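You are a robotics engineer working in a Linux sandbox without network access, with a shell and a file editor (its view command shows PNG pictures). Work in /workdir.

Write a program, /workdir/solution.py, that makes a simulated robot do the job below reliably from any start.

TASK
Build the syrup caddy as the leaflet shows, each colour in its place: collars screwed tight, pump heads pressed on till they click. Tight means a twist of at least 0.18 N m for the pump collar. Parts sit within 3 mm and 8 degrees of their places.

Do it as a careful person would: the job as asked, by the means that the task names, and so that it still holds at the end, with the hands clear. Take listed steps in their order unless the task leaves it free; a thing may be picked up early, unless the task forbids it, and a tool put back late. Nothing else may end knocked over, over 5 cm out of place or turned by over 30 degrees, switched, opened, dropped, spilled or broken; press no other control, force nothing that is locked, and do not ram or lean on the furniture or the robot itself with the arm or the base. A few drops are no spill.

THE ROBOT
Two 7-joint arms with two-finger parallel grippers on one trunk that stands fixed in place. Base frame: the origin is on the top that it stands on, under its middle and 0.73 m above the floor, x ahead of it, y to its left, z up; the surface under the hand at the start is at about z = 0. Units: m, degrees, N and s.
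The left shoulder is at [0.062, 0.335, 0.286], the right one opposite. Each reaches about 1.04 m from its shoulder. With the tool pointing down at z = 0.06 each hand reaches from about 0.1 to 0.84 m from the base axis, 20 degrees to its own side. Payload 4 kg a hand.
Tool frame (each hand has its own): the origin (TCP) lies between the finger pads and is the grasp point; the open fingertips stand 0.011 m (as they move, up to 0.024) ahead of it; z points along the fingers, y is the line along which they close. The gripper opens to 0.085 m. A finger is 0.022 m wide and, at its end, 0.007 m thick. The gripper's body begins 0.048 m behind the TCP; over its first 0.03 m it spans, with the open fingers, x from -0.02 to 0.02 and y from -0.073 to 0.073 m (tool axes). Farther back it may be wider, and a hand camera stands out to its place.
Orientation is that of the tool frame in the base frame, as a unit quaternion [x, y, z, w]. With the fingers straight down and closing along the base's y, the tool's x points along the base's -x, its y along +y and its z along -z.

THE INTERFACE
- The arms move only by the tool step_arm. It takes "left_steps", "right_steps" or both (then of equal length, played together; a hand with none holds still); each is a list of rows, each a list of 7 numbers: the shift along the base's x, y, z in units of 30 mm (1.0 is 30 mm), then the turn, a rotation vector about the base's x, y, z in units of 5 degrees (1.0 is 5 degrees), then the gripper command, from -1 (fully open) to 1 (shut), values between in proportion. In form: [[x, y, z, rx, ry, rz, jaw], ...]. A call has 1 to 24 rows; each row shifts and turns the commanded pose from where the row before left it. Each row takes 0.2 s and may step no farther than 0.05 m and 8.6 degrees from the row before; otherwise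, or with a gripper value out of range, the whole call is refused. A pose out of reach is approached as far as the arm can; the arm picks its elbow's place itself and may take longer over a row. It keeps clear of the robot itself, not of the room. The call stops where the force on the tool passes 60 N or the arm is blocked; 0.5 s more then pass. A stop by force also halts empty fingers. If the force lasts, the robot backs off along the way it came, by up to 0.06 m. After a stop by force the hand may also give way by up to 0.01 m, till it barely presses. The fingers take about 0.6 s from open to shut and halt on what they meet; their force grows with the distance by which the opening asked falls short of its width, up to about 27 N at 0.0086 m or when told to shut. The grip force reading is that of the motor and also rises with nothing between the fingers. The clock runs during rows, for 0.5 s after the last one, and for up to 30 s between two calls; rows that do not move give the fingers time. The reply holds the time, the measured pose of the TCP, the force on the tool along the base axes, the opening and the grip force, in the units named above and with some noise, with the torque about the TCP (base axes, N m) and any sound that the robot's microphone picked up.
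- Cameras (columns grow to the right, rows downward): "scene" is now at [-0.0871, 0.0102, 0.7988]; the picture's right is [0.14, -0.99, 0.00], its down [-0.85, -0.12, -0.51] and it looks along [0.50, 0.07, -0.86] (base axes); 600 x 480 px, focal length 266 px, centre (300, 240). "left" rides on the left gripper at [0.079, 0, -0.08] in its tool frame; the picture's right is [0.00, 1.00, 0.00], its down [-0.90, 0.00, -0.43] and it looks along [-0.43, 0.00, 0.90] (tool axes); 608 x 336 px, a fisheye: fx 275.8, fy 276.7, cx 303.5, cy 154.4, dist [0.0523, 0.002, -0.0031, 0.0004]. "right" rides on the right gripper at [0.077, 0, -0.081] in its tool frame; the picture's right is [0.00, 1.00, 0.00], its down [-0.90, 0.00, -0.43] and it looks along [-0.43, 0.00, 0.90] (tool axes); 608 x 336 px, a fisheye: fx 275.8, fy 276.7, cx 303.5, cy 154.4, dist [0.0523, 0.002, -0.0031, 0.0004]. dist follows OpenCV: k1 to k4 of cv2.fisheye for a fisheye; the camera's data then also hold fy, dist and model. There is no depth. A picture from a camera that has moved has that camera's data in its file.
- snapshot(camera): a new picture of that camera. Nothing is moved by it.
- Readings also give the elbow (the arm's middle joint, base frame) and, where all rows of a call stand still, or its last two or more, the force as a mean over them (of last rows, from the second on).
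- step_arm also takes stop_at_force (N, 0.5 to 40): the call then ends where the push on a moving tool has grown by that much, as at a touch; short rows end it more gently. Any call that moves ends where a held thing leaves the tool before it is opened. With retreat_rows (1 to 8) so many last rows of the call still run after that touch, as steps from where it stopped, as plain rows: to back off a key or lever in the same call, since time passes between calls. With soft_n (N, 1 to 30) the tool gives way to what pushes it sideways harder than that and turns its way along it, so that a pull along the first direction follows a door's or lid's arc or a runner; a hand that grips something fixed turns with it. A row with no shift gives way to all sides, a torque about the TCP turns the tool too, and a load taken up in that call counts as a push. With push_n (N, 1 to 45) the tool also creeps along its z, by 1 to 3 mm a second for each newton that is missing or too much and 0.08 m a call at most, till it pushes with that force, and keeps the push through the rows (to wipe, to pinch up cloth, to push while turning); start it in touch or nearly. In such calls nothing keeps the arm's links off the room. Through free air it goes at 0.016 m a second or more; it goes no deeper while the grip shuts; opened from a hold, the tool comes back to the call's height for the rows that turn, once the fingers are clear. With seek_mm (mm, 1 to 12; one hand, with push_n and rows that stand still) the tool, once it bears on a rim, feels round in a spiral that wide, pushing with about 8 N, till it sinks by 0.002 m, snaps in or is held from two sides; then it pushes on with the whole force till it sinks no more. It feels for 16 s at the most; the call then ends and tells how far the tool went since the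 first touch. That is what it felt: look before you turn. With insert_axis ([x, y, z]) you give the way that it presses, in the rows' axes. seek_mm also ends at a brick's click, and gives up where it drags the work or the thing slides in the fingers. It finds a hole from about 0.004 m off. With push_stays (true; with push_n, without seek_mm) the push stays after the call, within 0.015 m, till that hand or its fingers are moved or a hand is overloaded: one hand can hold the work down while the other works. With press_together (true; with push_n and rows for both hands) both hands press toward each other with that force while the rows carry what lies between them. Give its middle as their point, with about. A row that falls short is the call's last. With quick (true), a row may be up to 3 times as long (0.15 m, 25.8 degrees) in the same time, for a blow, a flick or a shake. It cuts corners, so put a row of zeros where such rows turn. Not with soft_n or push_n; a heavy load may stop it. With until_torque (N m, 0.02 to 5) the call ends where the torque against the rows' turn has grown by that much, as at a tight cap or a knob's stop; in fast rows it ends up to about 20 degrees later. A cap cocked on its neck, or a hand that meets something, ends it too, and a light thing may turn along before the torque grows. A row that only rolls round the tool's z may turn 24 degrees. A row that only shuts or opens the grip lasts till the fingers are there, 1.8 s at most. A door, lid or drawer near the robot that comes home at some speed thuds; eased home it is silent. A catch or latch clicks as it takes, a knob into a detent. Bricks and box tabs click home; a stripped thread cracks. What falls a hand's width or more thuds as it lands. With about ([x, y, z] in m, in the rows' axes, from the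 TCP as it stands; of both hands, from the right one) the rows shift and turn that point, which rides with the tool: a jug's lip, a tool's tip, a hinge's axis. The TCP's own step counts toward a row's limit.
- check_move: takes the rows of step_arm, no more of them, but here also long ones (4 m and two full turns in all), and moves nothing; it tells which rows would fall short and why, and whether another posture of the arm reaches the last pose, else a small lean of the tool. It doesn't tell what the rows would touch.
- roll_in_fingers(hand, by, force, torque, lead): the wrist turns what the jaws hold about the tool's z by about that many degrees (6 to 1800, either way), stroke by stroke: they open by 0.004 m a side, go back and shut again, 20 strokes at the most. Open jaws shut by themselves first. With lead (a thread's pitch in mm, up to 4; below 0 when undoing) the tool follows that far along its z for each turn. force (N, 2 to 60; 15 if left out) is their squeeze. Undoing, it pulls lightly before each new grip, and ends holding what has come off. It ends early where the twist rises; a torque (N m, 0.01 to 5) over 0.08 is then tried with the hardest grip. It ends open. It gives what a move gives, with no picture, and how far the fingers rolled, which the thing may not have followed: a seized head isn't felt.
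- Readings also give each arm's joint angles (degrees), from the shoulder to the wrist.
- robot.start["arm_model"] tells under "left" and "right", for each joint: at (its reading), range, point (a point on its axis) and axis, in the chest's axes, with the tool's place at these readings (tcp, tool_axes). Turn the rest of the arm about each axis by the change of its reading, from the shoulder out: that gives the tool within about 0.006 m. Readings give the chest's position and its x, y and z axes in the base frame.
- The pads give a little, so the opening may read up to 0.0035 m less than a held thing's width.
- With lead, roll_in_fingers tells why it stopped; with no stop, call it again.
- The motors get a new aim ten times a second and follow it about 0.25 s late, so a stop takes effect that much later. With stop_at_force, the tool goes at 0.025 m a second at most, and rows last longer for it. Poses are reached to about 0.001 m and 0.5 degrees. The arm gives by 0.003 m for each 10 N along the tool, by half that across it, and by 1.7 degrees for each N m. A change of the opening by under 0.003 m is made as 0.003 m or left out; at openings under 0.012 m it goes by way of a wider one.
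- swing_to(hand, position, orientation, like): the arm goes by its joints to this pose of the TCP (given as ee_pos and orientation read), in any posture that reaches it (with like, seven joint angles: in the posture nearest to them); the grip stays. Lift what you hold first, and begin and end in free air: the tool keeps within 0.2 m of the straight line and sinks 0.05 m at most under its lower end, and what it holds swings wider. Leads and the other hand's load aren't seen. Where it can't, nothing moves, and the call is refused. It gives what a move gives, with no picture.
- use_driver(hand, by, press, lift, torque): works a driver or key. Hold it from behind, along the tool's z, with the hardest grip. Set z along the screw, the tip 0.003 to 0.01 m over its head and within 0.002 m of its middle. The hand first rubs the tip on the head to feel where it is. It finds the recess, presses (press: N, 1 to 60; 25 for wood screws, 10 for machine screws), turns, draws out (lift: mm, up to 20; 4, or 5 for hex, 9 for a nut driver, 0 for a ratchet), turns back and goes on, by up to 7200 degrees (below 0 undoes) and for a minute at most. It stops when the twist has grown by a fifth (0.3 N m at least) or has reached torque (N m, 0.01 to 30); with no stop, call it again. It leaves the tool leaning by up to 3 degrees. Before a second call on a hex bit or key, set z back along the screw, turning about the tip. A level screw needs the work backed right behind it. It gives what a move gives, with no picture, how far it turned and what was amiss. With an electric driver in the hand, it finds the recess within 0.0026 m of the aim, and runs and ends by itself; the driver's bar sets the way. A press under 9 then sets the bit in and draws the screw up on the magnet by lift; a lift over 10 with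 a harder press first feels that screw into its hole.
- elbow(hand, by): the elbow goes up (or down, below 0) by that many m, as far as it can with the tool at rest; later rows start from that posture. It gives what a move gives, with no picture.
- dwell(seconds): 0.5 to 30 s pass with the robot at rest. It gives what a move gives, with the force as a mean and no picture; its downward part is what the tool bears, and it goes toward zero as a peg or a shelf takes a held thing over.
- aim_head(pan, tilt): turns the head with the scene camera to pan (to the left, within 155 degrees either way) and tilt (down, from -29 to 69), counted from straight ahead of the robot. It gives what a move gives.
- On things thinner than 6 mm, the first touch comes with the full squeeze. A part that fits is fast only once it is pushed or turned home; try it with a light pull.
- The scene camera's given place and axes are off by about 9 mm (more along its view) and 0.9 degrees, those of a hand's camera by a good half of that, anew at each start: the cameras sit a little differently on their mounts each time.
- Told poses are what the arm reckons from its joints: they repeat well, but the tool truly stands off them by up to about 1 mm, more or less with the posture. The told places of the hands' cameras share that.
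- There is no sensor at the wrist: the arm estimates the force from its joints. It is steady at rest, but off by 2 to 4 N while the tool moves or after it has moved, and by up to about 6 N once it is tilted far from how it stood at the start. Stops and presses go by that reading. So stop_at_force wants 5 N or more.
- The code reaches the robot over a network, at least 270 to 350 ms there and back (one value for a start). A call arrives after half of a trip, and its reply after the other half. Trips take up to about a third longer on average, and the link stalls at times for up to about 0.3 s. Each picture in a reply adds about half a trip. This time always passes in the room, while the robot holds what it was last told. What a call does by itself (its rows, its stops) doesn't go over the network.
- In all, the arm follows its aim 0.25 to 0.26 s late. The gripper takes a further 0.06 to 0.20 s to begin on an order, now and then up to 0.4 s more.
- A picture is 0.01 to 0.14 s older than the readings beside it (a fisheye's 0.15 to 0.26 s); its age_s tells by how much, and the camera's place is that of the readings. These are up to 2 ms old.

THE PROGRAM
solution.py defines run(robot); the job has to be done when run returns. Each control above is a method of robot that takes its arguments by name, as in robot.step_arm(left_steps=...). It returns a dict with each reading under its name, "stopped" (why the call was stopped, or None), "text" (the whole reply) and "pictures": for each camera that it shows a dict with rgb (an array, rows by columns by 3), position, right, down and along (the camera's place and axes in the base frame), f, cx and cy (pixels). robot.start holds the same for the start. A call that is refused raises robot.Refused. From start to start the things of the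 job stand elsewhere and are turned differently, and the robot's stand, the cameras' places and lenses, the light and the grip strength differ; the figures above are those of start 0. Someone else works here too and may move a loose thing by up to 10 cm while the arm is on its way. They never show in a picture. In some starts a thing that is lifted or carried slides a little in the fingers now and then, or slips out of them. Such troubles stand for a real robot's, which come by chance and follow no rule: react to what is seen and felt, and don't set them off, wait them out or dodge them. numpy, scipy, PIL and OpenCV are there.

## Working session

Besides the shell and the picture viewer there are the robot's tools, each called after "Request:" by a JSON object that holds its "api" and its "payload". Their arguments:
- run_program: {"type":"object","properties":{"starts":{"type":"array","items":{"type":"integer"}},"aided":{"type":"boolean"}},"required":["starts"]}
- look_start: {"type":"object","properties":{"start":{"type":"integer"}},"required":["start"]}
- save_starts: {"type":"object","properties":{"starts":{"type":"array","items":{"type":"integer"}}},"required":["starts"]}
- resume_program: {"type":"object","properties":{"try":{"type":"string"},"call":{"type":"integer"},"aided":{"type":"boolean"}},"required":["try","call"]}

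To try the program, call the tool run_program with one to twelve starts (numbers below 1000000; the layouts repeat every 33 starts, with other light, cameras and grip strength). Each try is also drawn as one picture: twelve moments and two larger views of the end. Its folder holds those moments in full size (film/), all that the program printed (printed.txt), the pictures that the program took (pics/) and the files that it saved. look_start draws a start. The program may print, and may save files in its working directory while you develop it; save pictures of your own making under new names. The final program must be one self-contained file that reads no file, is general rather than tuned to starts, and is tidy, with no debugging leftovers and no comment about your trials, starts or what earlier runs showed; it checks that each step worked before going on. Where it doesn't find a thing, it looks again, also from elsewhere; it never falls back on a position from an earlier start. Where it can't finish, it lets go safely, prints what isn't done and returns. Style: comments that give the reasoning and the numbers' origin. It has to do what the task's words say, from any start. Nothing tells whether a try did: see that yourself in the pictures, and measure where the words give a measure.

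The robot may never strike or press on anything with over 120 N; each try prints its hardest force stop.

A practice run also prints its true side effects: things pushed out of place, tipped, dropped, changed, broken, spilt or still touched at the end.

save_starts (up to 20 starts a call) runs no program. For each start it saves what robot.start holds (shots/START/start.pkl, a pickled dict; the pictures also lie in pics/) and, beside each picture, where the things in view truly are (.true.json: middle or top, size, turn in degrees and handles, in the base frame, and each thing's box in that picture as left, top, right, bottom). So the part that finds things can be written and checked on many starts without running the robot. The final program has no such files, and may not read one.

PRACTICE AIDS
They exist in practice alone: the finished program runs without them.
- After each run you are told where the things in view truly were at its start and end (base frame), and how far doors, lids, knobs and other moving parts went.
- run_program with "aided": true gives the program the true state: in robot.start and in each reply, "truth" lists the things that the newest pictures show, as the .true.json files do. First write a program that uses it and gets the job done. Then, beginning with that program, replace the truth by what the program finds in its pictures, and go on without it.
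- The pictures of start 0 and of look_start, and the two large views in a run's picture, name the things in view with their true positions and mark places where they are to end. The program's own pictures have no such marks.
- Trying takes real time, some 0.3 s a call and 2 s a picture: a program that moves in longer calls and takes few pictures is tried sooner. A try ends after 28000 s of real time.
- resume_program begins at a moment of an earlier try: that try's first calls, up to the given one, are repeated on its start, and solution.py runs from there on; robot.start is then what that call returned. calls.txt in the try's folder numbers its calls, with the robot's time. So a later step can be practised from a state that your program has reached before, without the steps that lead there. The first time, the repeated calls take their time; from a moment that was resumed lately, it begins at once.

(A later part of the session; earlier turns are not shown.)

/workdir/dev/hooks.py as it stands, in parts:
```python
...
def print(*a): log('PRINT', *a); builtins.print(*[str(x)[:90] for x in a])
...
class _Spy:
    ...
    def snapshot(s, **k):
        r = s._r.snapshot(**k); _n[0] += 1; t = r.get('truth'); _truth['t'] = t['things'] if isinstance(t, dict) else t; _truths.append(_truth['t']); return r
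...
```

View /workdir/tmp/pics.png

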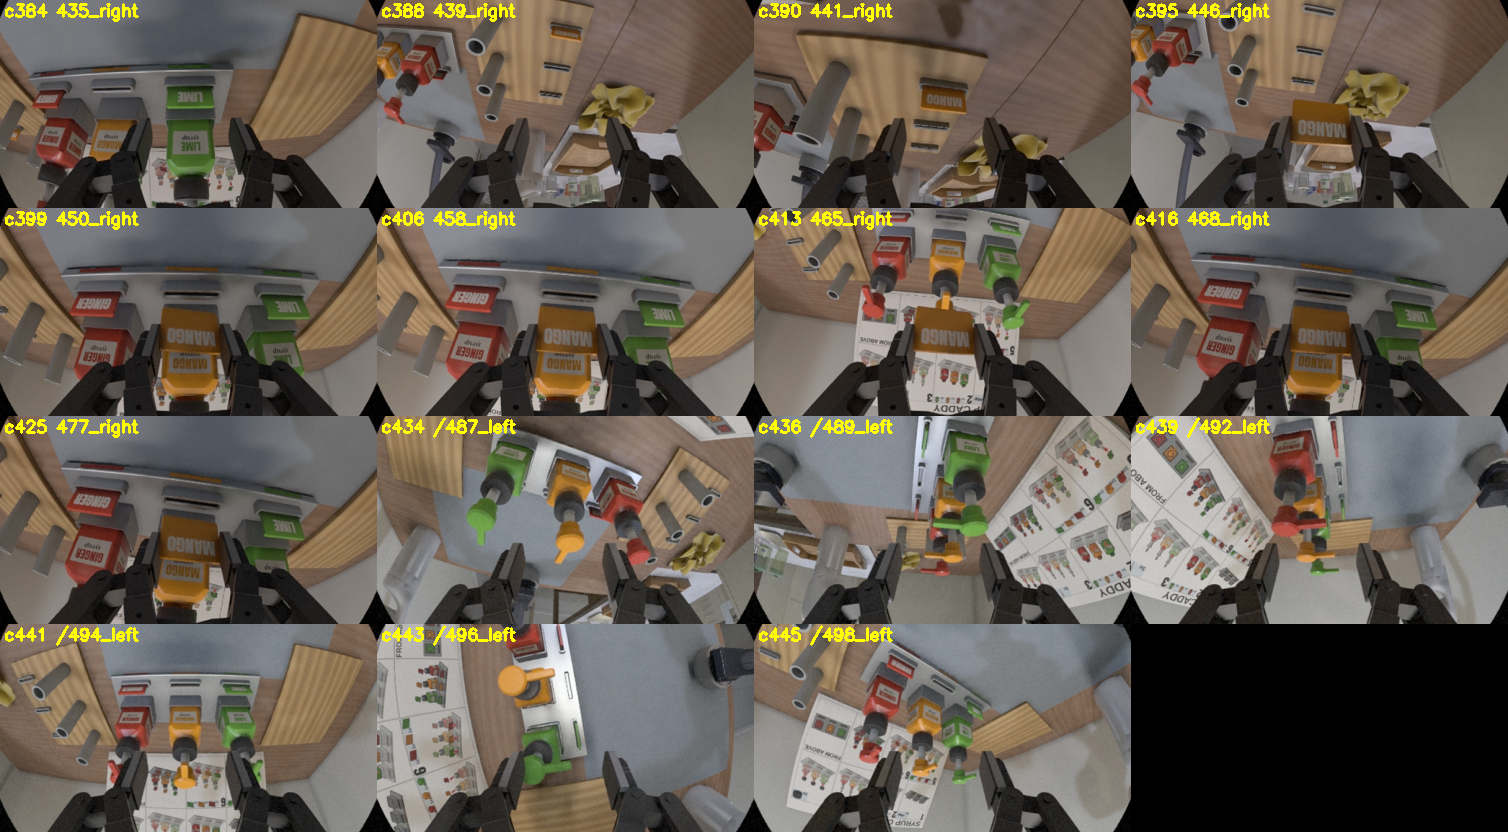

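```bash
cd /workdir && cat dev/raw.py; cat dev/mk.sh; ls dev; cat src/p1_things.py
```

```text
"""rebuild views and world from a run's saved pictures (unaided runs have no dump)"""
from world import *
from world import _R
import json
def raw_job(run):
    n=int(run.split('start')[1]); r=_R(); r.start=pickle.load(open('/workdir/shots/%d/start.pkl'%(n%33),'rb'))
    j=Job(r); w=j.world
    mount=shift(0.078,0,-0.08); mount[:3,:3]=Rotation.from_matrix(np.c_[[0,1,0],[-.9,0,-.43],[-.43,0,.9]]).as_matrix()
    pics=[p for p in sorted(glob.glob(f'/workdir/runs/{run}/pics/*.png')) if '/000_' not in p]
    calls=[int(l.split()[0]) for l in open(f'/workdir/runs/{run}/calls.txt') if 'snapshot' in l]
    V=[]
    for i,p in enumerate(pics):
        d=json.load(open(p[:-3]+'json')); d['rgb']=np.ascontiguousarray(cv2.imread(p)[...,::-1]); d['dist']=np.array(d['dist'])
        v=View(i,d,j.arms['right' in p].camera,None,0.085); v.tool=v.told@inverse(mount); v.call=calls[i]; V.append(v)
    w.views=V[:18]
    j.survey=lambda arm,aside=0:[v for v in w.views if v.camera is arm.camera]
    j.learn_room()
    return j,V
cd /workdir; cat src/p*.py dev/hooks.py $1 > solution.py; python3 -m py_compile solution.py && rm -rf __pycache__; wc -l solution.py
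H
L
base.py
cal.py
drop.py
ends.py
ex1.py
ex2.py
ex3.py
ex4.py
ex5.py
exlib.py
held.py
held2.py
hooks.py
kin.py
lost.py
mk.sh
moved.py
near.py
off.py
pics.py
plan.py
quiet.py
raw.py
slid2.py
slides.py
spout.py
sub.py
tilts.py
viz.py
world.py
wrap.py
x1.py
x2.py


# ------------------------------------------------------------------------------------------ things
# All sizes were measured in the hand cameras' pictures and with the fingers. A part's frame has its
# origin under the middle of its foot and z up, as it stands in the finished caddy.

COLOURS = ('lime', 'mango', 'ginger')
PITCH = 88                      # mm from socket to socket
SOCKET_Y, SLOT_Y = 16, -40      # mm from the caddy's middle; x runs to the right as seen from the slots
BOARD = 9 * MM                  # the boards' thickness

SHAPES = {
    'bottle': [Prism(0, 75.5, 50.5, 50.5, 7.5), Prism(75.5, 89, 50.5, 50.5, 7.5, top=(27, 27, 13.5)),
               Prism(89, 106, 27.5)],
    'pump': [Prism(0, 59, 6), Prism(59, 69, 6, top=(20, 20, 10)), Prism(69, 96, 20), Prism(96, 99, 28),
             Prism(99, 128, 12), Prism(128, 138, 8)],
    'collar': [Prism(0, 21, 36)],
    'head': [Prism(0, 13, 21.5), Prism(13, 21, 28), Prism(21, 23, 28, top=(24.5, 24.5, 12.25)),
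             Prism(14.5, 20, 30, 7, x=25)],
    'plate': [Prism(0, 36, 46, 4)],
    'caddy': [Prism(0, 12, 270, 110)]
             + [Prism(12, 45, 56.5, 56.5, 2, x=k * PITCH, y=SOCKET_Y) for k in (-1, 0, 1)]
             + [Prism(12, 22, 52.5, 10.5, 2, x=k * PITCH, y=SLOT_Y) for k in (-1, 0, 1)],
    'stem': [Prism(104, 128, 12), Prism(128, 138, 8)],      # what shows of a pump above its collar
    'tube': [Prism(0, 92, 25)],
    'stand': [Prism(0, 10, 54, 12)],
    'board': [Prism(0, 9, 260, 200)],
}

# Edges that show within a thing's outline, such as mouths and labels: flat prisms, each with the way that it faces.
RIMS = {
    'bottle': [(Prism(106, 106, 27.5), UP), (Prism(106, 106, 22), UP)]
              + [(Prism(42, 69.5, 37 * abs(y), 37 * abs(x), x=25 * x, y=25 * y), (x, y, 0))
                 for x, y in ((1, 0), (0, 1), (-1, 0), (0, -1))],
    'pump': [(Prism(99, 99, 28), UP)],
    'stem': [(Prism(138, 138, 8), UP)],
    'collar': [(Prism(21, 21, 36), UP), (Prism(21, 21, 14), UP), (Prism(0, 0, 36), -UP), (Prism(0, 0, 30), -UP)],
    'head': [(Prism(23, 23, 24.5), UP), (Prism(0, 0, 21.5), -UP), (Prism(0, 0, 9), -UP)],
    'plate': [(Prism(36, 36, 46, 4), UP)],
    'caddy': [(Prism(12, 12, 270, 110), UP)]
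             + [(Prism(45, 45, 54, 54, x=k * PITCH, y=SOCKET_Y), UP) for k in (-1, 0, 1)]
             + [(Prism(22, 22, 50, 8, x=k * PITCH, y=SLOT_Y), UP) for k in (-1, 0, 1)],
}

SYMMETRY = {'bottle': 4, 'pump': 24, 'collar': 24, 'head': 1, 'plate': 2}   # round parts are tried every 15 degrees
HOLDERS = {'pump': 'tube', 'plate': 'stand'}    # what these parts stand in at the start

# Each part's foot in the finished caddy, in mm over the top. A collar first rests 9 mm higher, on its thread.
SEATS = {'bottle': 13, 'pump': 23, 'collar': 106, 'head': 151, 'plate': 13}


def seat_of(kind, place):
    """A part's pose in the caddy's frame at the left (0), middle or right place. Spouts point over the slots."""
    spot = shift((place - 1) * PITCH * MM, (SLOT_Y if kind == 'plate' else SOCKET_Y) * MM, SEATS[kind] * MM)
    return spot @ turn('z', -90 if kind == 'head' else 0)


def in_holder(part, pose):
    """Pumps and plates stand only where a tube, stand or slot holds them up."""
    return part.kind in HOLDERS and tilt_of(pose) < 20


@dataclass(eq=False)
class Thing:
    kind: str
    colour: str = ''
    pose: np.ndarray = None
    shape: list = field(default=None, repr=False)
    seat: np.ndarray = None     # its place, as a pose in the caddy's frame
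    built: bool = False
    fast: bool = False          # screwed tight or snapped on
    sure: bool = False          # whether its pose can be relied on
    since: int = 0              # the number of the first picture that shows it where it is now
    found: int = -99            # how many pictures had been taken when it was last searched for and found

    def __post_init__(self):
        self.shape = self.shape or SHAPES[self.kind]
        self.corners = np.concatenate([prism.corners for prism in self.shape])
        self.middle = UP * (self.corners[:, 2].min() + self.corners[:, 2].max()) / 2
        self.reach = norm(self.corners - self.middle).max()

    def __str__(self):
        return f'{self.colour} {self.kind}'

    @property
    def centre(self):
        return carry(self.pose, self.middle)

    def placed(self, pose):
        """A stand-in for this thing at another pose."""
        return Thing(self.kind, self.colour, pose, self.shape)

    def distance(self, points):
        local = carry(inverse(self.pose), points)
        return np.min([prism.distance(local) for prism in self.shape], 0)


PAD_BALLS, FINGER_BALLS = 30, 78    # so many of the hand's balls, counted from the first, are its pads and its fingers


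def hand_balls(opening):
    """Balls (x, y, z, radius in the tool frame) that fill the hand.

    Each finger is a parallel linkage of 57.5 mm, so its pad moves ahead by 13 mm as it shuts.
    """
    face = opening / 2 / MM
    joint = -77.5 + np.sqrt(57.5 ** 2 - (face - 5.7) ** 2)
    knuckle = np.array([55.5 + 6.6 * face / 42.5, -64 - 24 * face / 42.5])

    def link(start, end, count, across, radius):
        return [(x, side * y, z, radius) for y, z in np.linspace(start, end, count) for x in across for side in (1, -1)]

    balls = link((face + 3.75, joint + 10), (face + 3.75, joint + 41.5), 5, (-8, 0, 8), 3.9)
    balls += link((face + 9, joint + 15), (face + 24, joint - 5), 3, (-7, 7), 7)
    balls += link((face + 25.5, joint - 14), knuckle, 3, (-8, 8), 7.5)
    balls += link((face + 7.5, joint), (18, -70), 4, (-13, 0, 13), 7)
    balls += link((10, -80), (46, -85), 3, (0,), 21)
    balls += [(0, 0, z, 40) for z in (-115, -145)]                                 # the gripper's housing
    balls += [(81, 0, -95, 20), (55, 0, -112, 18)]                                 # camera and bracket
    balls += link((11, -100), (11, -112), 2, (-43,), 18)                           # a box opposite the camera
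    balls += link((0, -154), (26, -154), 2, (52,), 28)                             # the wrist's camera housing
    return np.array(balls) * MM
```

```bash
cd /workdir && cat src/p6_plan.py
```

```text
# ---------------------------------------------------------------------------------- choosing grasps

BACK = 0.05     # the hand comes in and leaves along its fingers over this distance
GAP = 0.014     # it opens this much wider than the part

STEEPEST = {'bottle': 32, 'pump': 90, 'collar': 47, 'head': 20, 'plate': 61}  # most lean of the hand that builds it in

# Where the pads can hold each kind: height on its axis (mm), width there (mm), turns about the axis, leans away
# from the axis, how far the fingertips reach past that place (mm), and a cost for being less firm. Where a
# frame follows, its z stands in for the axis: a head that is hemmed in can be had by its spout or by its ends.
# A fallen plate is only 4 mm high, so the fingertips are planned to stop short of it and to feel their way on.
SQUARE, ROUND, ANY_LEAN = range(0, 360, 90), range(0, 360, 15), range(0, 181, 15)
GRIPS = {
    'bottle': [(74, 54, SQUARE, (0, 10, 20, 30, 45), 23, 0.0), (74, 54, SQUARE, (0, 10, 20, 30, 45), 10, 1.0),
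               (56, 54, SQUARE, (40, 50, 60, 75, 90), 14, 0.2), (28, 50, SQUARE, (75, 90, 105, 120, 135, 180), 14, 0.4),
               (97, 27.5, ROUND, (0, 10, 20, 30), 5, 1.5), (101, 27.5, ROUND, (40, 50, 60), 5, 2.5)],
    'pump': [(114, 12, ROUND, (0, 15, 30), 10, 0.0), (116, 12, ROUND, (45, 60, 75), 5, 0.2),
             (82, 20, ROUND, (90, 110, 130), 6, 0.4)],
    'collar': [(12, 36, ROUND, (0, 15, 30), 8, 0.0),
               (11, 36, ROUND, (0, 20, 35, 45, 60, 90, 120, 140, 160, 180), 2, 0.6)],
    'head': [(17, 28, ROUND, (0, 15, 30), 11, 0.0), (17, 28, ROUND, (0, 20, 35, 50, 70, 90, 110, 130), 4, 0.8),
             (6, 21.5, ROUND, (180, 160), 4, 0.3), (0, 21.5, ROUND, (90, 105, 120, 140), 6, 0.5),
             (0, 5.5, (0, 180), ANY_LEAN, 2, 2.0, shift(0.028, 0, 0.017) @ turn('x', 90)),
             (17, 7, (0, 180), ANY_LEAN, 3, 3.0, shift(0.028)),
             (0, 23, (0, 180), ANY_LEAN, 4, 2.0, shift(z=0.0115) @ turn('x', 90))],
    'plate': [(26, 46, (90, 270), (0, 20, 25, 30, 35, 42, 50, 60), 8, 0.0), (28, 4, (0, 180), (0, 30), 10, 0.5),
              (10, 46, (90, 270), (90,), -1, 1.2), (18, 46, (90, 270), (90,), -1, 1.0),
              (18, 46, (90, 270), (70, 110), -5, 2.0), (18, 46, (90, 270), (50, 130), -9, 2.5),
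              (10, 46, (90, 270), (140, 160, 180), 8, 1.0),
              *[(0, 36, (90, 270), leans, bite, cost, shift(z=0.018) @ turn('y', 90))
                for leans, bite, cost in (((90,), -1, 1.5), ((70, 110), -5, 2.5), ((50, 130), -9, 3.0),
                                          ((0, 25, 155, 180), 0, 2.0))]],
}


@dataclass(eq=False)
class Grasp:
    pose: np.ndarray    # of the tool, in the part's frame
    width: float
    cost: float = 0.0
    style: tuple = ()   # grasps of one style are alike but for the part's symmetry
    feel: float = 0.0   # how far the fingertips go on from there, unless they touch


def pinches(part):
    """More rows like those of GRIPS: wherever a line along one of the part's axes leaves it squarely at both ends."""
    points, normals = skin_of(part.kind)
    for frame in (turn('z', 90), shift(), turn('x', 90)):
        way, middles = frame[:3, 1], []
        for point in points - 2 * MM * unit(normals):
            line = point + np.outer(np.arange(-70, 70, 0.25) * MM, way)
            ends = line[part.distance(line) < 0.1 * MM][[0, -1]]
            middle, width = ends.mean(0), round(norm(ends[1] - ends[0]) / MM)
            square = part.distance(ends + np.outer((-3 * MM, 3 * MM), way)).min() > 2.8 * MM
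            if square and width < 60 and all(norm(middle - other) > part.reach / 4 for other in middles):
                middles.append(middle)
                for bite, cost in ((6, 3), (2, 4)):
                    lever = norm(middle - part.middle) / 0.02       # far from its middle, the part may swing
                    yield 0, width, (0, 180), ANY_LEAN, bite, cost + lever, shift(*middle) @ frame


@functools.cache
def grasps_of(kind, anyhow=False):
    """All grasps in which only the pads touch the part; with `anyhow`, also those that just serve to fish it out."""
    part, grasps = Thing(kind, pose=shift()), []
    rows = GRIPS[kind] + list(pinches(part) if anyhow else ())
    for row, (height, width, turns, leans, bite, cost, *frame) in enumerate(rows):
        shut, opened = hand_balls(width * MM), hand_balls(width * MM + GAP)
        fingertip = shut[:PAD_BALLS, 2].max() + 3 * MM
        for yaw, lean in itertools.product(turns, sorted({way * lean % 360 for lean in leans for way in (1, -1)})):
            pose = tool_pose(0, 0, height * MM, yaw, lean) @ shift(z=bite * MM - fingertip)
            pose = frame[0] @ pose if frame else pose
            gaps = [part.distance(carry(pose, balls[:, :3])) - balls[:, 3] for balls in (shut, opened)]
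            if gaps[0][:PAD_BALLS].min() > -MM and gaps[0][PAD_BALLS:].min() > 0 and gaps[1].min() > 3 * MM:
                # A spout that points aside hides behind a finger, and from 45 degrees on the finger brushes it.
                aside = np.sin(np.radians(yaw)) ** 2 * (kind == 'head')
                awkward = 0.6 * aside + 1.5 * (aside > 0.4 and height > 13)
                awkward += kind == 'pump' and 280 < lean < 320      # pointing away from the camera, it hides too
                style = row, lean, yaw % (360 // SYMMETRY[kind])
                grasps.append(Grasp(pose, width * MM, cost + awkward, style, (6 - bite) * MM * (bite < 0)))
    return grasps


def spins(pose, count):
    return np.array([pose @ turn('z', 360 * k / count) for k in range(count)])


def ball_gap(a, b):
    return (norm(a[:, None, :3] - b[None, :, :3]) - a[:, None, 3] - b[None, :, 3]).min()


class Planner:
    """Rates the ways to take a part and to get rid of it again. Costs are about 1 for each thing that is awkward."""

    def __init__(self, world, arms):
        self.world, self.arms = world, arms
        self.failed = []    # tool poses at which something went wrong
        self.bold = False   # whether to plan without a reserve, as nothing was found with it

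    def rate(self, arm, part, tools, widths, measured=False):
        """The cost of coming to each tool pose with the part between the fingers; infinite where it can't be done.

        Plans keep 3 mm and 6 degrees in reserve, most of which may be used up once the part has been measured.
        """
        least, least_room = (0.5 * MM, 2) if measured or self.bold or arm.held is part else (3 * MM, 6)
        joints, room = arm.chain.solve(tools)
        tilt = 180 - tilt_of(tools)
        costs = np.full(len(tools), np.inf)
        obstacles = [thing for thing in self.world.things if thing is not part] + arm.other.parked
        for width in set(widths):
            rows = np.flatnonzero((widths == width) & (room > least_room) & (tilt < 80))
            gaps = np.full(len(tools), 0.05)
            shut, opened = hand_balls(width), hand_balls(width + GAP)
            below = (part.corners[:, 2].max() if part.kind in ('bottle', 'pump') else 0.03)
            stops = [(0, 0, shut), (0, 0, opened), (0.4, 0, opened), (1, 0, opened), (1, 0.4, opened), (1, 1, opened),
                     (0, 0.15, shut), (0, 0.4, shut), (0, 1, shut)]
            for back, up, balls in stops:
                if not len(rows):
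                    break
                poses = tools[rows] @ shift(z=-back * BACK)
                lift = (self.world.skyline(part) + (0.02 if back else below - 0.01) - poses[:, 2, 3]).clip(0)
                poses = moved(poses, np.outer(up * lift, UP))
                there, spare = arm.chain.solve(poses)
                room[rows] = np.where(np.abs(there - joints[rows]).max(1) < 1.4, np.minimum(room[rows], spare), -90)
                everything = np.concatenate([carry_balls(poses, balls), arm.chain.balls(there)[1]], 1)
                gaps[rows] = np.minimum(gaps[rows], self.world.clearance(everything, obstacles))
                rows = rows[(gaps[rows] > least) & (room[rows] > least_room)]
            costs[rows] = ((tilt / 35) ** 2 + 1.5 * ramp(gaps, 9 * MM, 3 * MM) ** 2 + 0.3 * ramp(gaps, 0.03, 0.0)
                           + ramp(room, 25, 5) ** 2 + 0.1 * np.abs(joints - arm.joints).max(1))[rows]
        for pose in self.failed:
            costs += 1.5 * (norm(tools[:, :3, 3] - pose[:3, 3]) < 0.02) * (np.abs(tools - pose).max((1, 2)) < 0.4)
        return costs

    def picks(self, arm, part, pose, anyhow=False):
        """For each style, the best grasp of the part at that pose, with its cost."""
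        grasps, best = grasps_of(part.kind, anyhow), {}
        costs = self.rate(arm, part, pose @ np.array([grasp.pose for grasp in grasps]),
                          np.array([grasp.width for grasp in grasps]))
        for cost, grasp in sorted(zip(costs, grasps), key=lambda rated: rated[0]):
            if np.isfinite(cost):
                best.setdefault(grasp.style, (cost + grasp.cost, grasp))
        return list(best.values())

    def places(self, arm, part, grasps, poses):
        """For each grasp, the cost of the best of these poses for the part, and that pose."""
        tools = poses[None] @ np.array([grasp.pose for grasp in grasps]).reshape(-1, 1, 4, 4)
        widths = np.repeat([grasp.width for grasp in grasps], len(poses))
        costs = self.rate(arm, part, tools.reshape(-1, 4, 4), widths).reshape(len(grasps), len(poses))
        return [(row.min(), poses[row.argmin()]) for row in costs]

    def direct(self, arm, part, grasps):
        """For each grasp, the cost of building the part in with it and the pose that the part then takes."""
        goals = spins(self.world.caddy.pose @ part.seat, SYMMETRY[part.kind])
        steepest = STEEPEST[part.kind] + 5 * (arm.held is part)
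        return [(cost if 180 - tilt_of(grasp.pose) <= steepest else np.inf, pose)
                for grasp, (cost, pose) in zip(grasps, self.places(arm, part, grasps, goals))]

    def onward(self, part, pose):
        """The least cost of taking the part from a pose straight to its place."""
        costs = [np.inf]
        for arm in self.arms:
            picks = self.picks(arm, part, pose)
            if picks:
                ends = self.direct(arm, part, [grasp for _, grasp in picks])
                costs += [first + second for (first, _), (second, _) in zip(picks, ends)]
        return min(costs)

    def stages(self, part):
        """Where the part can wait upright for a new grasp: in an empty holder, or on a free spot in the middle."""
        if part.kind in HOLDERS:
            return [spins(foot, SYMMETRY[part.kind]) for foot in self.world.empty_holders(part)]
        return [spins(shift(*spot), 12) for spot in self.free_spots(part)]

    def free_spots(self, part):
        """A few level spots on the top that are far from everything else."""
        spots = grid(np.arange(0.15, 0.5, 0.02), np.arange(-0.3, 0.31, 0.02), [0.0]).reshape(-1, 3)
        floor = self.world.floor_at(spots[:, None] + Prism(0, 0, 100).corners)
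        space = np.min([thing.distance(spots + 0.02 * UP) for thing in self.world.things if thing is not part], 0)
        worth = np.where((np.ptp(floor, axis=1) == 0) & (space > 0.05),
                         space.clip(None, 0.08) * 3 - norm(spots - (0.25, 0, 0)), -9)
        chosen = []
        while len(chosen) < 4 and worth.max() > -9:
            best = worth.argmax()
            chosen.append(spots[best] + floor[best, 0] * UP)
            worth[norm(spots - spots[best]) < 0.07] = -9
        return chosen

    def to_be_rid(self, arm):
        """A tool pose for leaving the held part on a free spot in any way: the one from which it falls least."""
        part, load = arm.held, arm.load()
        turned = np.array([tool_pose(0, 0, 0, yaw, pitch) for yaw in range(0, 360, 30) for pitch in range(-60, 61, 15)])
        balls, corners = carry_balls(turned, load), carry(turned @ inverse(arm.grasp), part.corners)
        heights = 4 * MM - (balls[..., 2] - balls[..., 3]).min(1)
        falls = heights + corners[..., 2].mean(1)
        spots = self.free_spots(part)
        tools = np.concatenate([moved(turned, spot + np.outer(heights, UP)) for spot in spots] or [turned])
        costs = self.rate(arm, part, tools, np.full(len(tools), arm.width)) + np.resize(falls, len(tools)) / (5 * MM)
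        if costs.min() == np.inf:
            raise Trouble(f'there is no place to leave the {part}')
        return tools[costs.argmin()]

    def staged(self, arm, part, grasps, known):
        """For each grasp, the cost of getting the part to its place by way of a stage, and its pose on that stage."""
        best = [(np.inf, None)] * len(grasps)
        for number, poses in enumerate(self.stages(part)):
            ends = self.places(arm, part, grasps, poses)
            if min(cost for cost, _ in ends) < np.inf:
                if number not in known:
                    known[number] = self.onward(part, poses[0])
                best = [min(old, (cost + known[number] + 1.5 + 0.2 * number, pose), key=lambda end: end[0])
                        for old, (cost, pose) in zip(best, ends)]
        return best

    def cleared(self, arm, part, grasps):
        """For each grasp, the cost of laying the part in the open, where more grasps reach it, and its pose there."""
        poses = []
        for spot, (up, _) in itertools.product(self.free_spots(part)[:2], RESTS[part.kind]):
            rest = resting(up) @ shift(*-part.middle)
            rest = moved(rest, -carry(rest, part.corners)[:, 2].min() * UP)
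            poses += [shift(*spot) @ turn('z', yaw) @ rest
                      for yaw in range(0, 360, 30) if norm((spot - part.centre)[:2]) > 0.03]
        return [(cost + 15, pose) for cost, pose in self.places(arm, part, grasps, np.array(poses))] if poses else []

    def handed(self, arm, part, grasps):
        """For each grasp, the cost of passing the part to the other hand, and the grasp that it can take it with."""
        takes = [grasp for grasp in grasps_of(part.kind) if 180 - tilt_of(grasp.pose) <= STEEPEST[part.kind]]
        styles = {grasp.style: grasp for grasp in takes}
        ends = dict(zip(styles, (cost for cost, _ in self.direct(arm.other, part, list(styles.values())))))
        takes.sort(key=lambda take: take.cost + min(ends[take.style], 4))

        def sweep(grasp):
            """The fingers as they shut, and as they come in open."""
            shut, opened = (hand_balls(width)[:FINGER_BALLS] for width in (grasp.width, grasp.width + GAP))
            poses = np.array([grasp.pose @ shift(z=-back) for back in (0, 0.01, 0.025)])
            return carry_balls(grasp.pose[None], shut)[0], carry_balls(poses, opened).reshape(-1, 4)

        found = []
        for give in grasps:
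            holding, leaving = sweep(give)
            best = (np.inf, None)
            for take in takes:
                cost = 4 + take.cost + min(ends[take.style], 4)
                if cost >= best[0]:
                    break
                if angle_between(give.pose[:3, 2], take.pose[:3, 2]) > 85:
                    taking, coming = sweep(take)
                    gap = min(ball_gap(holding, np.r_[taking, coming]), ball_gap(taking, leaving))
                    if gap > MM:
                        best = min(best, (cost + ramp(gap, 4 * MM, MM), take), key=lambda end: end[0])
            found.append(best)
        return found

    def best(self, part, choices, afresh=False):
        """Of (arm, cost so far, grasp) choices, the cheapest (arm, grasp, way on, target); plain ways come first."""
        known, plans = {}, []
        ways = (('build', self.direct, 3.5), ('stage', functools.partial(self.staged, known=known), 10),
                ('pass', self.handed, 20), ('clear', self.cleared, 0))
        for way, ends_of, good_enough in ways[1:2] if afresh else ways:
            for arm in self.arms:
                own = sorted(((cost, grasp) for who, cost, grasp in choices if who is arm), key=lambda rated: rated[0])
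                own = own if way == 'build' else own[:16]
                if own:
                    ends = ends_of(arm, part, [grasp for _, grasp in own])
                    plans += [(first + second, arm, grasp, way, target)
                              for (first, grasp), (second, target) in zip(own, ends)]
            plan = min(plans, key=lambda plan: plan[0], default=(np.inf,))
            if plan[0] < good_enough:
                break
        if not np.isfinite(plan[0]):
            raise NoWay(f'no way was found to get the {part} to its place')
        return plan[1:]

    def to_pick(self, part):
        """The arm and the grasp to take the part with. The last resort is any grasp that gets it out of where it is."""
        try:
            choices = [(arm, *rated) for arm in self.arms for rated in self.picks(arm, part, part.pose)]
            return self.best(part, choices)[:2]
        except NoWay:
            choices = [(arm, *rated) for arm in self.arms if self.bold
                       for rated in self.picks(arm, part, part.pose, True)]
            if not choices:
                raise
            return min(choices, key=lambda choice: choice[1])[::2]

    def can_take(self, part, without=None):
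        """Whether a grasp with the usual reserve gets the part on its way, if need be with another thing gone."""
        world, things, bold = self.world, self.world.things, self.bold
        world.things, self.bold = [thing for thing in things if thing is not without], False
        try:
            return bool(self.to_pick(part))
        except NoWay:
            return False
        finally:
            world.things, self.bold = things, bold

    def in_the_way(self, part, loose):
        """The loose part to set aside first, if any: it lies over this one's place, or keeps the hands from it."""
        there, above = part.placed(self.world.caddy.pose @ part.seat), grid([0], [0], np.arange(0, 0.1, 5 * MM))[0, 0]
        hemmed_in = self.bold and not self.can_take(part)
        for other in sorted(loose, key=lambda other: other.distance(part.centre)):
            over = there.distance(carry(other.pose, skin_of(other.kind)[0])[:, None] - above).min() < MM
            beside = hemmed_in and norm(other.centre - part.centre) < 0.2       # the hand and its camera span that
            if (over or beside and self.can_take(part, other)) and self.can_take(other):
                return other
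        return None

    def to_go_on(self, arm, afresh=False):
        """The way on with the held part and its target; `afresh` asks for a stage, to get a new grasp."""
        return self.best(arm.held, [(arm, 0.0, Grasp(arm.grasp, arm.width))], afresh)[2:]

    def meeting(self, giver, take):
        """A pose for the part in the air at which both arms are at ease and far from each other and from the room."""
        # With its hand level and drawn back, the left arm reaches 0.44 m to the side; the wall has to be well beyond.
        poses = np.tile(shift(*MIDDLE) @ shift(y=min(0, self.world.walls[1] - 0.52)), (3000, 1, 1))
        poses[:, :3, :3] = Rotation.random(len(poses), random_state=0).as_matrix()
        arms, ease, postures = (giver, giver.other), 0, []
        for arm, grasp in zip(arms, (giver.grasp, take.pose)):
            (near, room), (back, spare) = (arm.chain.solve(poses @ grasp @ shift(z=-by)) for by in (0, 1.5 * BACK))
            room, outward = np.minimum(room, spare), arm.side * (poses @ grasp)[:, 1, 2]
            ease = ease + np.where(room > 8, room.clip(None, 30) / 30 - outward, -99)
            postures.append(np.stack([near, back], 1))
        for k in np.argsort(-ease)[:40]:
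            balls = [arm.chain.balls(joints[k])[1] for arm, joints in zip(arms, postures)]
            clear = self.world.clearance(np.concatenate(balls), self.world.things).min()
            if ease[k] > -50 and ball_gap(balls[0][0], balls[1][0]) > 0.05 and clear > 0.03:
                return poses[k]
        raise Trouble('the hands have no place to meet')
```

```bash
cd /workdir && cat > solution.py <<'EOF'
import numpy as np
def run(robot):
    s = robot.start
    print({k: s[k] for k in s if k.startswith('right_')})
    r = robot.snapshot(camera='right')
    for t in r.get('truth', []):
        if 'plate' in str(t) or 'caddy' in str(t):
            print(t)
    r = robot.snapshot(camera='scene')
    for t in r.get('truth', []):
        if 'mango name' in str(t) or 'caddy' in str(t):
            print(t)
EOF
```

```text
(no output)
```

Request:
{"api": "resume_program", "payload": {"try": "028_start188", "call": 402, "aided": true}}

```text
start 188: the program ran to its end; ended at 1300 s after 2 calls; force stops 0; side effects: sp plate1 is still touched; picture: runs/029_start188/film.png
truly, at the start (base frame, m): syrup caddy middle [0.38, 0.0, 0.023], turned -90.0 degrees; lime pump bottle middle [0.49, 0.122, 0.053], turned -129.0 degrees; syrup pump middle [0.303, -0.23, 0.078], turned -87.0 degrees; lime name plate middle [0.396, -0.345, 0.027], turned -87.0 degrees; mango pump bottle middle [0.162, 0.344, 0.053], turned -39.0 degrees; syrup pump middle [0.389, -0.226, 0.078], turned -87.0 degrees; mango name plate middle [0.482, -0.34, 0.027], turned -87.0 degrees; ginger pump bottle middle [0.374, 0.204, 0.062], turned -50.0 degrees; syrup pump middle [0.475, -0.221, 0.078], turned -87.0 degrees; ginger name plate middle [0.31, -0.349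, 0.027], turned -87.0 degrees; pump collar middle [0.253, 0.011, 0.011], turned -35.0 degrees; pump head middle [0.306, -0.284, 0.021], turned 84.0 degrees; pump collar middle [0.248, 0.451, 0.011], turned 3.0 degrees; pump head middle [0.216, -0.155, 0.012], turned 144.0 degrees; pump collar middle [0.498, -0.072, 0.011], turned -118.0 degrees; pump head middle [0.391, -0.283, 0.021], turned -87.0 degrees
truly, at the end (base frame, m): syrup caddy middle [0.38, 0.0, 0.023], turned -90.0 degrees; lime pump bottle middle [0.397, 0.087, 0.066], turned -90.0 degrees; syrup pump middle [0.397, -0.087, 0.092], turned -75.0 degrees; lime name plate middle [0.34, 0.088, 0.031], turned 89.0 degrees; mango pump bottle middle [0.397, -0.001, 0.066], turned -90.0 degrees; syrup pump middle [0.397, 0.0, 0.092], turned -73.0 degrees; mango name plate middle [0.341, 0.0, 0.044], turned 82.0 degrees; ginger pump bottle middle [0.397, -0.088, 0.066], turned -90.0 degrees; syrup pump middle [0.397, 0.088, 0.092], turned -23.0 degrees; ginger name plate middle [0.34, -0.088, 0.031], turned -90.0 degrees; pump collar middle [0.397, -0.088, 0.116], turned -64.0 degrees; pump head middle [0.384, 0.088, 0.162], turned -90.0 degrees; pump collar middle [0.397, 0.087, 0.116], turned 7.0 degrees; pump head middle [0.384, 0.0, 0.162], turned -90.0 degrees; pump collar middle [0.397, -0.001, 0.116], turned -115.0 degrees; pump head middle [0.384, -0.087, 0.162], turned -90.0 degrees
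{'right_ee_pos': [0.3345, 0.0009, 0.0647], 'right_orientation': [-0.044, 0.974, -0.012, 0.22], 'right_contact_force': [2.3, 0.9, 2.0], 'right_ft_torque': [-0.04, 0.44, -0.33], 'right_grip_width': 0.0455, 'right_gripper_force': 39.3, 'right_joint angles': [76.0, 34.5, 12.8, 122.7, 52.0, 20.4, 70.4], 'right_elbow': [0.123, -0.099, 0.6318]}
{'name': 'syrup caddy', 'centre': [0.38, 0.0, 0.023], 'size': [0.27, 0.11, 0.045], 'yaw': -90.0, 'tilt': 0, 'foot_top_z': [0.0, 0.045]}
{'name': 'lime name plate', 'centre': [0.34, 0.088, 0.031], 'size': [0.046, 0.004, 0.036], 'yaw': 89.0, 'tilt': 0, 'foot_top_z': [0.013, 0.049]}
{'name': 'mango name plate', 'centre': [0.341, 0.0, 0.044], 'size': [0.046, 0.004, 0.036], 'yaw': 82.0, 'tilt': 3, 'foot_top_z': [0.025, 0.063]}
{'name': 'ginger name plate', 'centre': [0.34, -0.088, 0.031], 'size': [0.046, 0.004, 0.036], 'yaw': -90.0, 'tilt': 0, 'foot_top_z': [0.013, 0.049]}
{'name': 'syrup caddy', 'centre': [0.38, 0.0, 0.023], 'size': [0.27, 0.11, 0.045], 'yaw': -90.0, 'tilt': 0, 'foot_top_z': [0.0, 0.045]}
{'name': 'mango name plate', 'centre': [0.341, 0.0, 0.044], 'size': [0.046, 0.004, 0.036], 'yaw': 82.0, 'tilt': 3, 'foot_top_z': [0.025, 0.063]}
```

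```bash
cd /workdir && cp tmp/final_027.py solution.py && cat src/p3_fit.py | sed -n 1,200p; cat dev/world.py; cat dev/viz.py | head -40
```

```text
# --------------------------------------------------------------------------------- fitting outlines

def ramp(value, zero, one):
    return np.minimum(np.maximum((value - zero) / (one - zero), 0), 1)


def likeness(colour, rgb):
    """How well white-balanced pixels match a colour, from 0 to 1.

    Shade hardly changes the logarithms of red over green and of green over blue. Measured as (red, yellow):
    lime (-0.55, 1.0), mango (0.45, 1.2), ginger (1.1, 0.2), cloth (0.2, 0.9), boards (0.2, 0.35), top (0.2, 0.15).
    Highlights draw each of them toward (0, 0).
    """
    logs = np.log(rgb + 0.03)
    red, yellow = logs[..., 0] - logs[..., 1], logs[..., 1] - logs[..., 2]
    light = np.maximum(rgb[..., 0], rgb[..., 1])
    if colour == 'lime':
        return ramp(red, -0.08, -0.25) * ramp(yellow, 0.0, 0.2)
    if colour == 'mango':
        shaded = ramp(red - 0.12 * yellow, 0.17, 0.27) * ramp(yellow, 0.45, 0.7) * ramp(yellow - red, 0.0, 0.2)
        shining = ramp(light, 1.15, 1.35) * ramp(red, 0.15, 0.25) * ramp(yellow - 0.4 * red, 0.0, 0.08)
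        return np.maximum(shaded, shining)
    if colour == 'ginger':
        return ramp(red - 0.8 * yellow, 0.17, 0.35) * ramp(red, 0.22, 0.4)
    if colour == 'cloth':
        return ramp(yellow, 0.5, 0.7) * ramp(red - 0.12 * yellow, 0.22, 0.14) * ramp(red, -0.05, 0.05)
    if colour == 'board':
        return ramp(yellow - 0.5 * red, 0.12, 0.2) * ramp(yellow, 0.75, 0.6) * ramp(red, 0.03, 0.1)
    grey = ramp(red + yellow, 0.26, 0.12) * ramp(red - yellow, -0.4, -0.2)
    if colour == 'black':
        return ramp(light, 0.5, 0.33) * ramp(red + yellow, 0.45, 0.25) * ramp(red - yellow, -0.6, -0.3)
    if colour == 'white':
        return grey * ramp(light, 0.5, 0.62) * ramp(red + yellow, -0.2, -0.1)
    return grey


class Screens:
    """The boxes round some things' prisms, to tell what they hide."""

    def __init__(self, things, grow=0.0):
        boxes = [(thing.pose @ shift(*prism.middle), prism.half + grow) for thing in things for prism in thing.shape]
        self.poses = np.array([pose for pose, _ in boxes]).reshape(-1, 4, 4)
        self.halves = np.array([half for _, half in boxes]).reshape(-1, 3)

    def hide(self, points, eye, behind=False):
        """Whether a box lies between the eye and each point; with `behind`, anywhere on that line of sight."""
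        if not len(points) or not len(self.poses):
            return np.zeros(len(points), bool)
        # Only the boxes that reach into the cone from the eye to the points need testing.
        to_boxes, ahead = self.poses[:, :3, 3] - eye, unit(points.mean(0) - eye)
        widths = np.degrees(np.pi / 2 * norm(self.halves) / norm(to_boxes))
        near = angle_between(to_boxes, ahead) < widths + angle_between(points - eye, ahead).max()
        axes, halves = self.poses[near, :3, :3].transpose(2, 0, 1), self.halves[near].T[..., None]
        start, way = -np.sum(axes * to_boxes[near], -1, keepdims=True), axes @ (points - eye).T + 1e-12
        a, b = (-halves - start) / way, (halves - start) / way
        enter, leave = np.minimum(a, b).max(0), np.maximum(a, b).min(0)
        return ((enter < leave) & ((enter < 1) | behind) & (leave > 0)).any(0)


def outline(thing, pose, eye, spacing):
    """Points on the thing's edges as seen from the eye, `spacing` radians apart.

    Returns the points, their outward normals and whether each lies on the outer outline.
    """
    ahead = unit(carry(pose, thing.middle) - eye)
    right = unit(cross(ahead, np.eye(3)[np.argmin(np.abs(ahead))]))
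    axes = np.array([right, cross(ahead, right), ahead]).T
    rims = [rim for rim, way in RIMS.get(thing.kind, ())
            if pose[:3, :3] @ way @ unit(eye - carry(pose, rim.middle)) > 0.2]
    points, normals, hulls = [], [], []
    for prism in thing.shape + rims:
        corners = (carry(pose, prism.corners) - eye) @ axes
        flat = 1000 * corners[:, :2] / corners[:, 2:].clip(0.01)
        ring = corners[cv2.convexHull(flat.astype(np.float32), returnPoints=False)[:, 0]]
        after = np.concatenate([ring[1:], ring[:1]])
        hulls.append(unit(cross(after, ring)))
        run = np.append(0, np.cumsum(norm(unit(after) - unit(ring))))
        at = np.interp(np.arange(spacing / 2, run[-1], spacing), run, np.arange(len(run)))
        edge, part = at.astype(int), (at % 1)[:, None]
        points.append(ring[edge] * (1 - part) + after[edge] * part)
        normals.append(hulls[-1][edge])
    counts = [len(some) for some in points]
    on_rim = np.repeat(np.arange(len(points)) >= len(thing.shape), counts)
    on_label = on_rim & np.repeat([prism.half[2] > 0 for prism in thing.shape + rims], counts)
    points, normals = np.concatenate(points), np.concatenate(normals)
    beside = unit(points) + 0.005 * normals
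    outer = np.all([(sides @ beside.T).max(0) > 0 for sides in hulls[:len(thing.shape)]], 0)
    points = points @ axes.T + eye
    keep = outer != on_rim
    if thing.kind == 'caddy':
        # Walls and mouths are darker than the faces that look up, so all normals are to point from dark to light.
        owner, height = np.repeat(np.arange(len(counts)), counts), carry(inverse(pose), points)[:, 2]
        tops = np.array([prism.corners[-1, 2] for prism in thing.shape + rims])
        keep, on_label = on_rim | ((owner > 0) & (height < tops[owner] - MM)), owner == len(thing.shape)
        outer[:] = False
    if thing.kind in ('caddy', 'pump'):     # only these hide some of their own inner edges
        keep[keep & ~outer] = ~Screens([thing.placed(pose)], -0.8 * MM).hide(points[keep & ~outer], eye)
    normals[on_label] *= -1                 # the colour ends at a label just as at the outline
    return points[keep], normals[keep] @ axes.T, (outer | on_label)[keep]


def find_edges(colour, view, points, normals, outer, span):
    """Along each normal, within `span` pixels: how many pixels off the edge is, how distinct, and whether in view."""
    step = 1.0 if span > 3 else 0.5
    offsets = np.arange(-span - 3, span + 3.01, step)
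    pixels = view.project(points)
    across = view.project(points + normals * (norm(points - view.eye) / view.focal[0])[:, None]) - pixels
    rgb = view.colours(pixels[:, None] + offsets[:, None] * across[:, None])

    def at(values, by):
        return values[:, int((3 + by) / step):][:, :int(2 * span / step) + 1]

    match = likeness('grey' if colour == 'white' else colour, rgb)      # white is grey in the shade
    inside, outside = (at(match, -1.5) + at(match, -3)) / 2, (at(match, 2) + at(match, 3)) / 2
    change = at(rgb, 1) - at(rgb, -1)
    contrast = norm(change) / (norm(at(rgb, 0)) + 0.1)
    if colour in COLOURS:
        # Faces seen at a grazing angle are washed out, so an edge counts a little even without the colour inside it.
        fading = 0.2 * (span > 3) * (at(match, -1) - at(match, 1)).clip(0)
        strength = (0.3 + 0.7 * inside) * (1 - outside) * (contrast + fading)
    elif colour == 'black':
        strength = (0.8 * inside + 0.2) * contrast * (change.sum(-1) > 0)
    else:
        strength = (inside + 0.05) * np.sqrt(contrast) * (0.65 - 0.3 * outside)
    strength = np.where(outer[:, None], strength, contrast * (0.3 + 0.7 * np.maximum(inside, outside)))
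    if colour == 'metal':
        strength = (0.3 + 0.7 * outside) * contrast * (change.sum(-1) > 0)
    offsets = at(offsets[None], 0)[0]
    best = offsets[np.argmax(strength * np.exp(-0.5 * (offsets / span) ** 2), 1)]
    near = np.abs(offsets - best[:, None]) <= 1.01
    peak = (strength * near).max(1)
    weights = near * (strength - 0.6 * peak[:, None]).clip(0) + 1e-9
    seen = view.read(view.clear, pixels - 2 * across) & view.read(view.clear, pixels + 2 * across)
    return weights @ offsets / weights.sum(1), ramp(peak, 0.05, 0.22), seen > 0


def fit(thing, pose, views, screens, slack, spans=(8, 8, 5, 3, 2, 2), frame=None):
    """Moves a pose till the thing's outline lies on the edges in the pictures.

    `slack` holds how far it is likely to be off: three shifts in mm and three turns in degrees, along the
    axes of `frame` (the base's if left out). `spans` are the pixels searched to each side, round by round.
    Returns the pose and the share of the outline that was found. A thing in plain view gives 0.5 to 0.8, one
    that is half hidden or shaded about 0.3, and chance up to 0.2: the limits on shares below follow from that.
    The share is 0 if too little of the thing would be in view to tell.
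    """
    axes = np.eye(3) if frame is None else frame[:3, :3]
    scale = np.r_[np.multiply(slack[:3], MM), np.radians(slack[3:])]
    pose, so_far, share = pose.copy(), np.zeros(6), 0.0
    for span in spans:
        centre, rows, unseen = carry(pose, thing.middle), [], 0
        for view in views:
            spacing = np.clip(thing.reach / norm(centre - view.eye) / 14, 0.006, 0.02) * (2 if span > 3 else 1)
            points, normals, outer = outline(thing, pose, view.eye, spacing)
            offsets, distinct, seen = find_edges(thing.colour, view, points, normals, outer, span)
            seen &= ~screens.hide(points, view.eye) & (outer | (span <= 5) | (thing.kind == 'caddy'))
            slope = np.c_[normals @ axes, cross(points - centre, normals) @ axes] * scale
            rows.append(np.c_[slope * (view.focal[0] / norm(points - view.eye))[:, None], offsets, distinct][seen])
            unseen += np.sum(~seen)
        rows = np.concatenate(rows or [np.zeros((0, 8))])
        if len(rows) < 8:
            return pose, 0.0
        slopes, offsets, distinct = rows[:, :6], rows[:, 6], rows[:, 7]
        step = np.zeros(6)
        for noise in (span, span / 2, span / 4):
            # Neighbouring points err alike, so each counts as a fifth of a measurement.
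            weights = distinct / (1 + ((offsets - slopes @ step) / noise) ** 2) ** 2 / noise ** 2 / 5
            step = np.linalg.solve((slopes.T * weights) @ slopes + np.eye(6), (slopes.T * weights) @ offsets - so_far)
        so_far += step
        found = distinct / (1 + (offsets - slopes @ step) ** 2)
        share = found.sum() / (len(rows) + 0.15 * unseen)
        if thing.kind == 'caddy':
            # Its long edges still match after a push along them, so the short ones have to match too.
            short = (unit(slopes[:, :3] / scale[:3]) @ pose[:3, 0]) ** 2
            share = min(share, found @ short / short.sum())
        spin = Rotation.from_rotvec(axes @ (step * scale)[3:]).as_matrix()
        pose[:3, :3] = spin @ pose[:3, :3]
        pose[:3, 3] = spin @ (pose[:3, 3] - centre) + centre + axes @ (step * scale)[:3]
    return pose, share


def search(thing, pose, view, screens, slack, frame=None, tries=16):
    """As fit, for one close picture. Edges lie near each other there, so it also tries poses round the best so far."""
    axes = np.eye(3) if frame is None else frame[:3, :3]
    best = fit(thing, pose, [view], screens, slack, (12, 8, 5, 5, 3, 2), frame)
    for k, figures in enumerate(np.random.default_rng(0).normal(size=(tries, 6)) * slack):
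        start, figures = (pose, figures) if k < tries / 2 else (best[0], figures / 3)
        centre, spin = carry(start, thing.middle), axes @ figures[3:]
        start = shift(*centre + axes @ figures[:3] * MM) @ turn(unit(spin), norm(spin)) @ shift(*-centre) @ start
        spans = (12, 8, 5, 5, 3, 2) if k < tries / 2 else (5, 5, 3, 2)
        best = max(best, fit(thing, start, [view], screens, slack, spans, frame), key=lambda found: found[1])
    return best


def turned_to_spout(head, views, screens):
    """A head's pose, turned to where the pictures show its spout, which is too small for a fit to tell."""
    turns = np.arange(-180, 180, 4)
    poses = np.array([head.pose @ turn('z', by) for by in turns])
    # Five points along the spout have to show the colour, and those beside it should not.
"""rebuild the world of a run's survey offline"""
from off import *
import contextlib
class _R:
    class Refused(Exception): pass
def job_of(run,learn=True):
    D=load(run); n=int(run.split('start')[1]); r=_R(); r.start=pickle.load(open('/workdir/shots/%d/start.pkl'%(n%33),'rb'))
    j=Job(r); w=j.world; w.views=D['V'][:18]; D['T']={x['name']+str(i):x for i,x in enumerate(ALLT[n%33])} if n%33 in ALLT else None
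    if learn:
        f=f'/workdir/tmp/sp_{run}.pkl'
        if os.path.exists(f): sp=pickle.load(open(f,'rb'))
        else:
            sp=[]
            for vs in (w.views[:9],w.views[9:18]):
                keep=vs[0].camera.mount; vs[0].camera.mount=Camera().mount; sp.append(calibrate(vs))
            sp=(np.concatenate(sp),[w.views[0].camera.mount,w.views[9].camera.mount]); pickle.dump(sp,open(f,'wb'))
        w.views[0].camera.mount,w.views[9].camera.mount=sp[1]
        j.survey=lambda arm:arm.name; j.find_missing=lambda:None
        old=M.calibrate; M.calibrate=lambda name:sp[0] if name=='left' else np.zeros((0,3))
        try: j.learn_room()
        finally: M.calibrate=old
    return j,D
def job_at(run,k,upto=None):
    """the job as it stood at checkpoint k, with the views up to `upto`"""
    D=load(run); n=int(run.split('start')[1]); r=_R(); r.start=pickle.load(open('/workdir/shots/%d/start.pkl'%(n%33),'rb'))
    j=Job(r); c=D['cks'][k]; w=j.world; w.things[:]=[]; parts={}
    for kind,colour,pose,shape,seat,built,fast,sure,since,i in c['things']:
        if shape:
            prisms=[Prism.__new__(Prism) for _ in shape]
            for p,d in zip(prisms,shape): p.__dict__=d
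        t=Thing(kind,colour,pose,prisms if shape else None,seat,built,fast,sure,since); w.things.append(t)
        if i>=0: parts[i]=t
        if kind in('caddy','leaflet'): setattr(w,kind,t)
    j.parts=[parts[i] for i in sorted(parts)]; w.walls,w.order,w.floor,w.bumps=c['walls'],c['order'],D['floor'],D['bumps']
    j.arms[0].readings.update(c['readings']); w.views=D['V'][:upto or c['n']]
    return j,D
def part(j,kind,colour=None): return next(p for p in j.parts if p.kind==kind and not p.built and colour in(None,p.colour))
def P(T): return '[%.1f %.1f %.1f|t%.1f y%.1f]'%(*(T[:3,3]*1000),tilt_of(T),yaw_of(T))
import numpy as np, cv2, pickle
def project(c,P):
    d=np.asarray(P,float)-c['position']
    x=d@c['right']; y=d@c['down']; z=d@c['along']
    if 'dist' not in c: return np.stack([c['cx']+c['f']*x/z,c['cy']+c['f']*y/z],-1)
    r=np.hypot(x,y)+1e-12; t=np.arctan2(r,z); k=c['dist']; t2=t*t
    td=t*(1+t2*(k[0]+t2*(k[1]+t2*(k[2]+t2*k[3]))))
    return np.stack([c['cx']+c['f']*td*x/r,c['cy']+c['fy']*td*y/r],-1)
def rect(c,o,u,v,w,h):
    i,j=np.meshgrid(np.arange(w),np.arange(h))
    P=np.array(o)+i[...,None]*np.array(u)+j[...,None]*np.array(v)
    m=project(c,P).astype(np.float32)
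    return cv2.remap(c['rgb'],m[...,0],m[...,1],cv2.INTER_CUBIC)
def sheet(ims,cols,path,scale=1):
    h=max(i.shape[0] for i in ims); w=max(i.shape[1] for i in ims)
    rows=-(-len(ims)//cols); W=np.zeros((rows*h,cols*w,3),np.uint8)
    for k,i in enumerate(ims): W[k//cols*h:k//cols*h+i.shape[0],k%cols*w:k%cols*w+i.shape[1]]=i
    if scale!=1: W=cv2.resize(W,None,fx=scale,fy=scale,interpolation=cv2.INTER_CUBIC if scale>1 else cv2.INTER_AREA)
    cv2.imwrite(path,W[...,::-1])
def load(run,calf=None):
    from cal import fixed
    S=pickle.load(open(f'/workdir/runs/{run}/shots.pkl','rb'))
    if calf:
        cal=pickle.load(open(calf,'rb')); S=[fixed(s,cal[s['cam']]) for s in S]
    return S
def ortho(c,o,u,v,ur,vr,res=0.0002,grid=10,gain=1.3):
    """rectified picture on plane o+a*u+b*v, a in ur (mm) to the right, b in vr (mm) upward, with ticks"""
    u=np.array(u,float);v=np.array(v,float); k=0.001/res
    w=int((ur[1]-ur[0])*k); h=int((vr[1]-vr[0])*k)
    im=rect(c,np.array(o)+u*ur[0]/1000+v*vr[1]/1000,u*res,-v*res,w,h)
    im=np.clip(255*(im/255.*gain)**.8,0,255).astype(np.uint8); ov=im.copy()
    for a in range(int(np.ceil(ur[0]/grid))*grid,int(ur[1]),grid):
        x=int(round((a-ur[0])*k)); cv2.line(ov,(x,0),(x,h),(0,255,255),1); cv2.putText(im,str(a),(x+1,10),0,.35,(255,255,0))
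    for b in range(int(np.ceil(vr[0]/grid))*grid,int(vr[1]),grid):
        y=int(round((vr[1]-b)*k)); cv2.line(ov,(0,y),(w,y),(0,255,255),1); cv2.putText(im,str(b),(1,y-1),0,.35,(255,255,0))
    return cv2.addWeighted(im,.7,ov,.3,0)
def side(s,h,ur,vr,res,off=0,grid=10):
    p=np.array(s['read'][h+'_ee_pos']); d=p-s['position']; d[2]=0; d/=np.linalg.norm(d); u=np.cross(d,[0,0,1])
    return ortho(s,p+d*off,u,[0,0,1],ur,vr,res=res,grid=grid)
```

```bash
cd /workdir && python3 - <<'EOF'
import cv2,numpy as np
ims=[]
for n in (446,450,458,465,468,477):
    im=cv2.imread(f'runs/028_start188/pics/{n}_right.png')[90:260,214:404]
    im=(255*(im/255.)**.7).astype(np.uint8)
    im=cv2.resize(im,None,fx=2.7,fy=2.7,interpolation=cv2.INTER_CUBIC); cv2.putText(im,str(n),(4,18),0,.7,(0,255,255),2); ims.append(im)
cv2.imwrite('tmp/z.png',np.vstack([np.hstack(ims[:3]),np.hstack(ims[3:])]))
EOF
```

```text
(no output)
```

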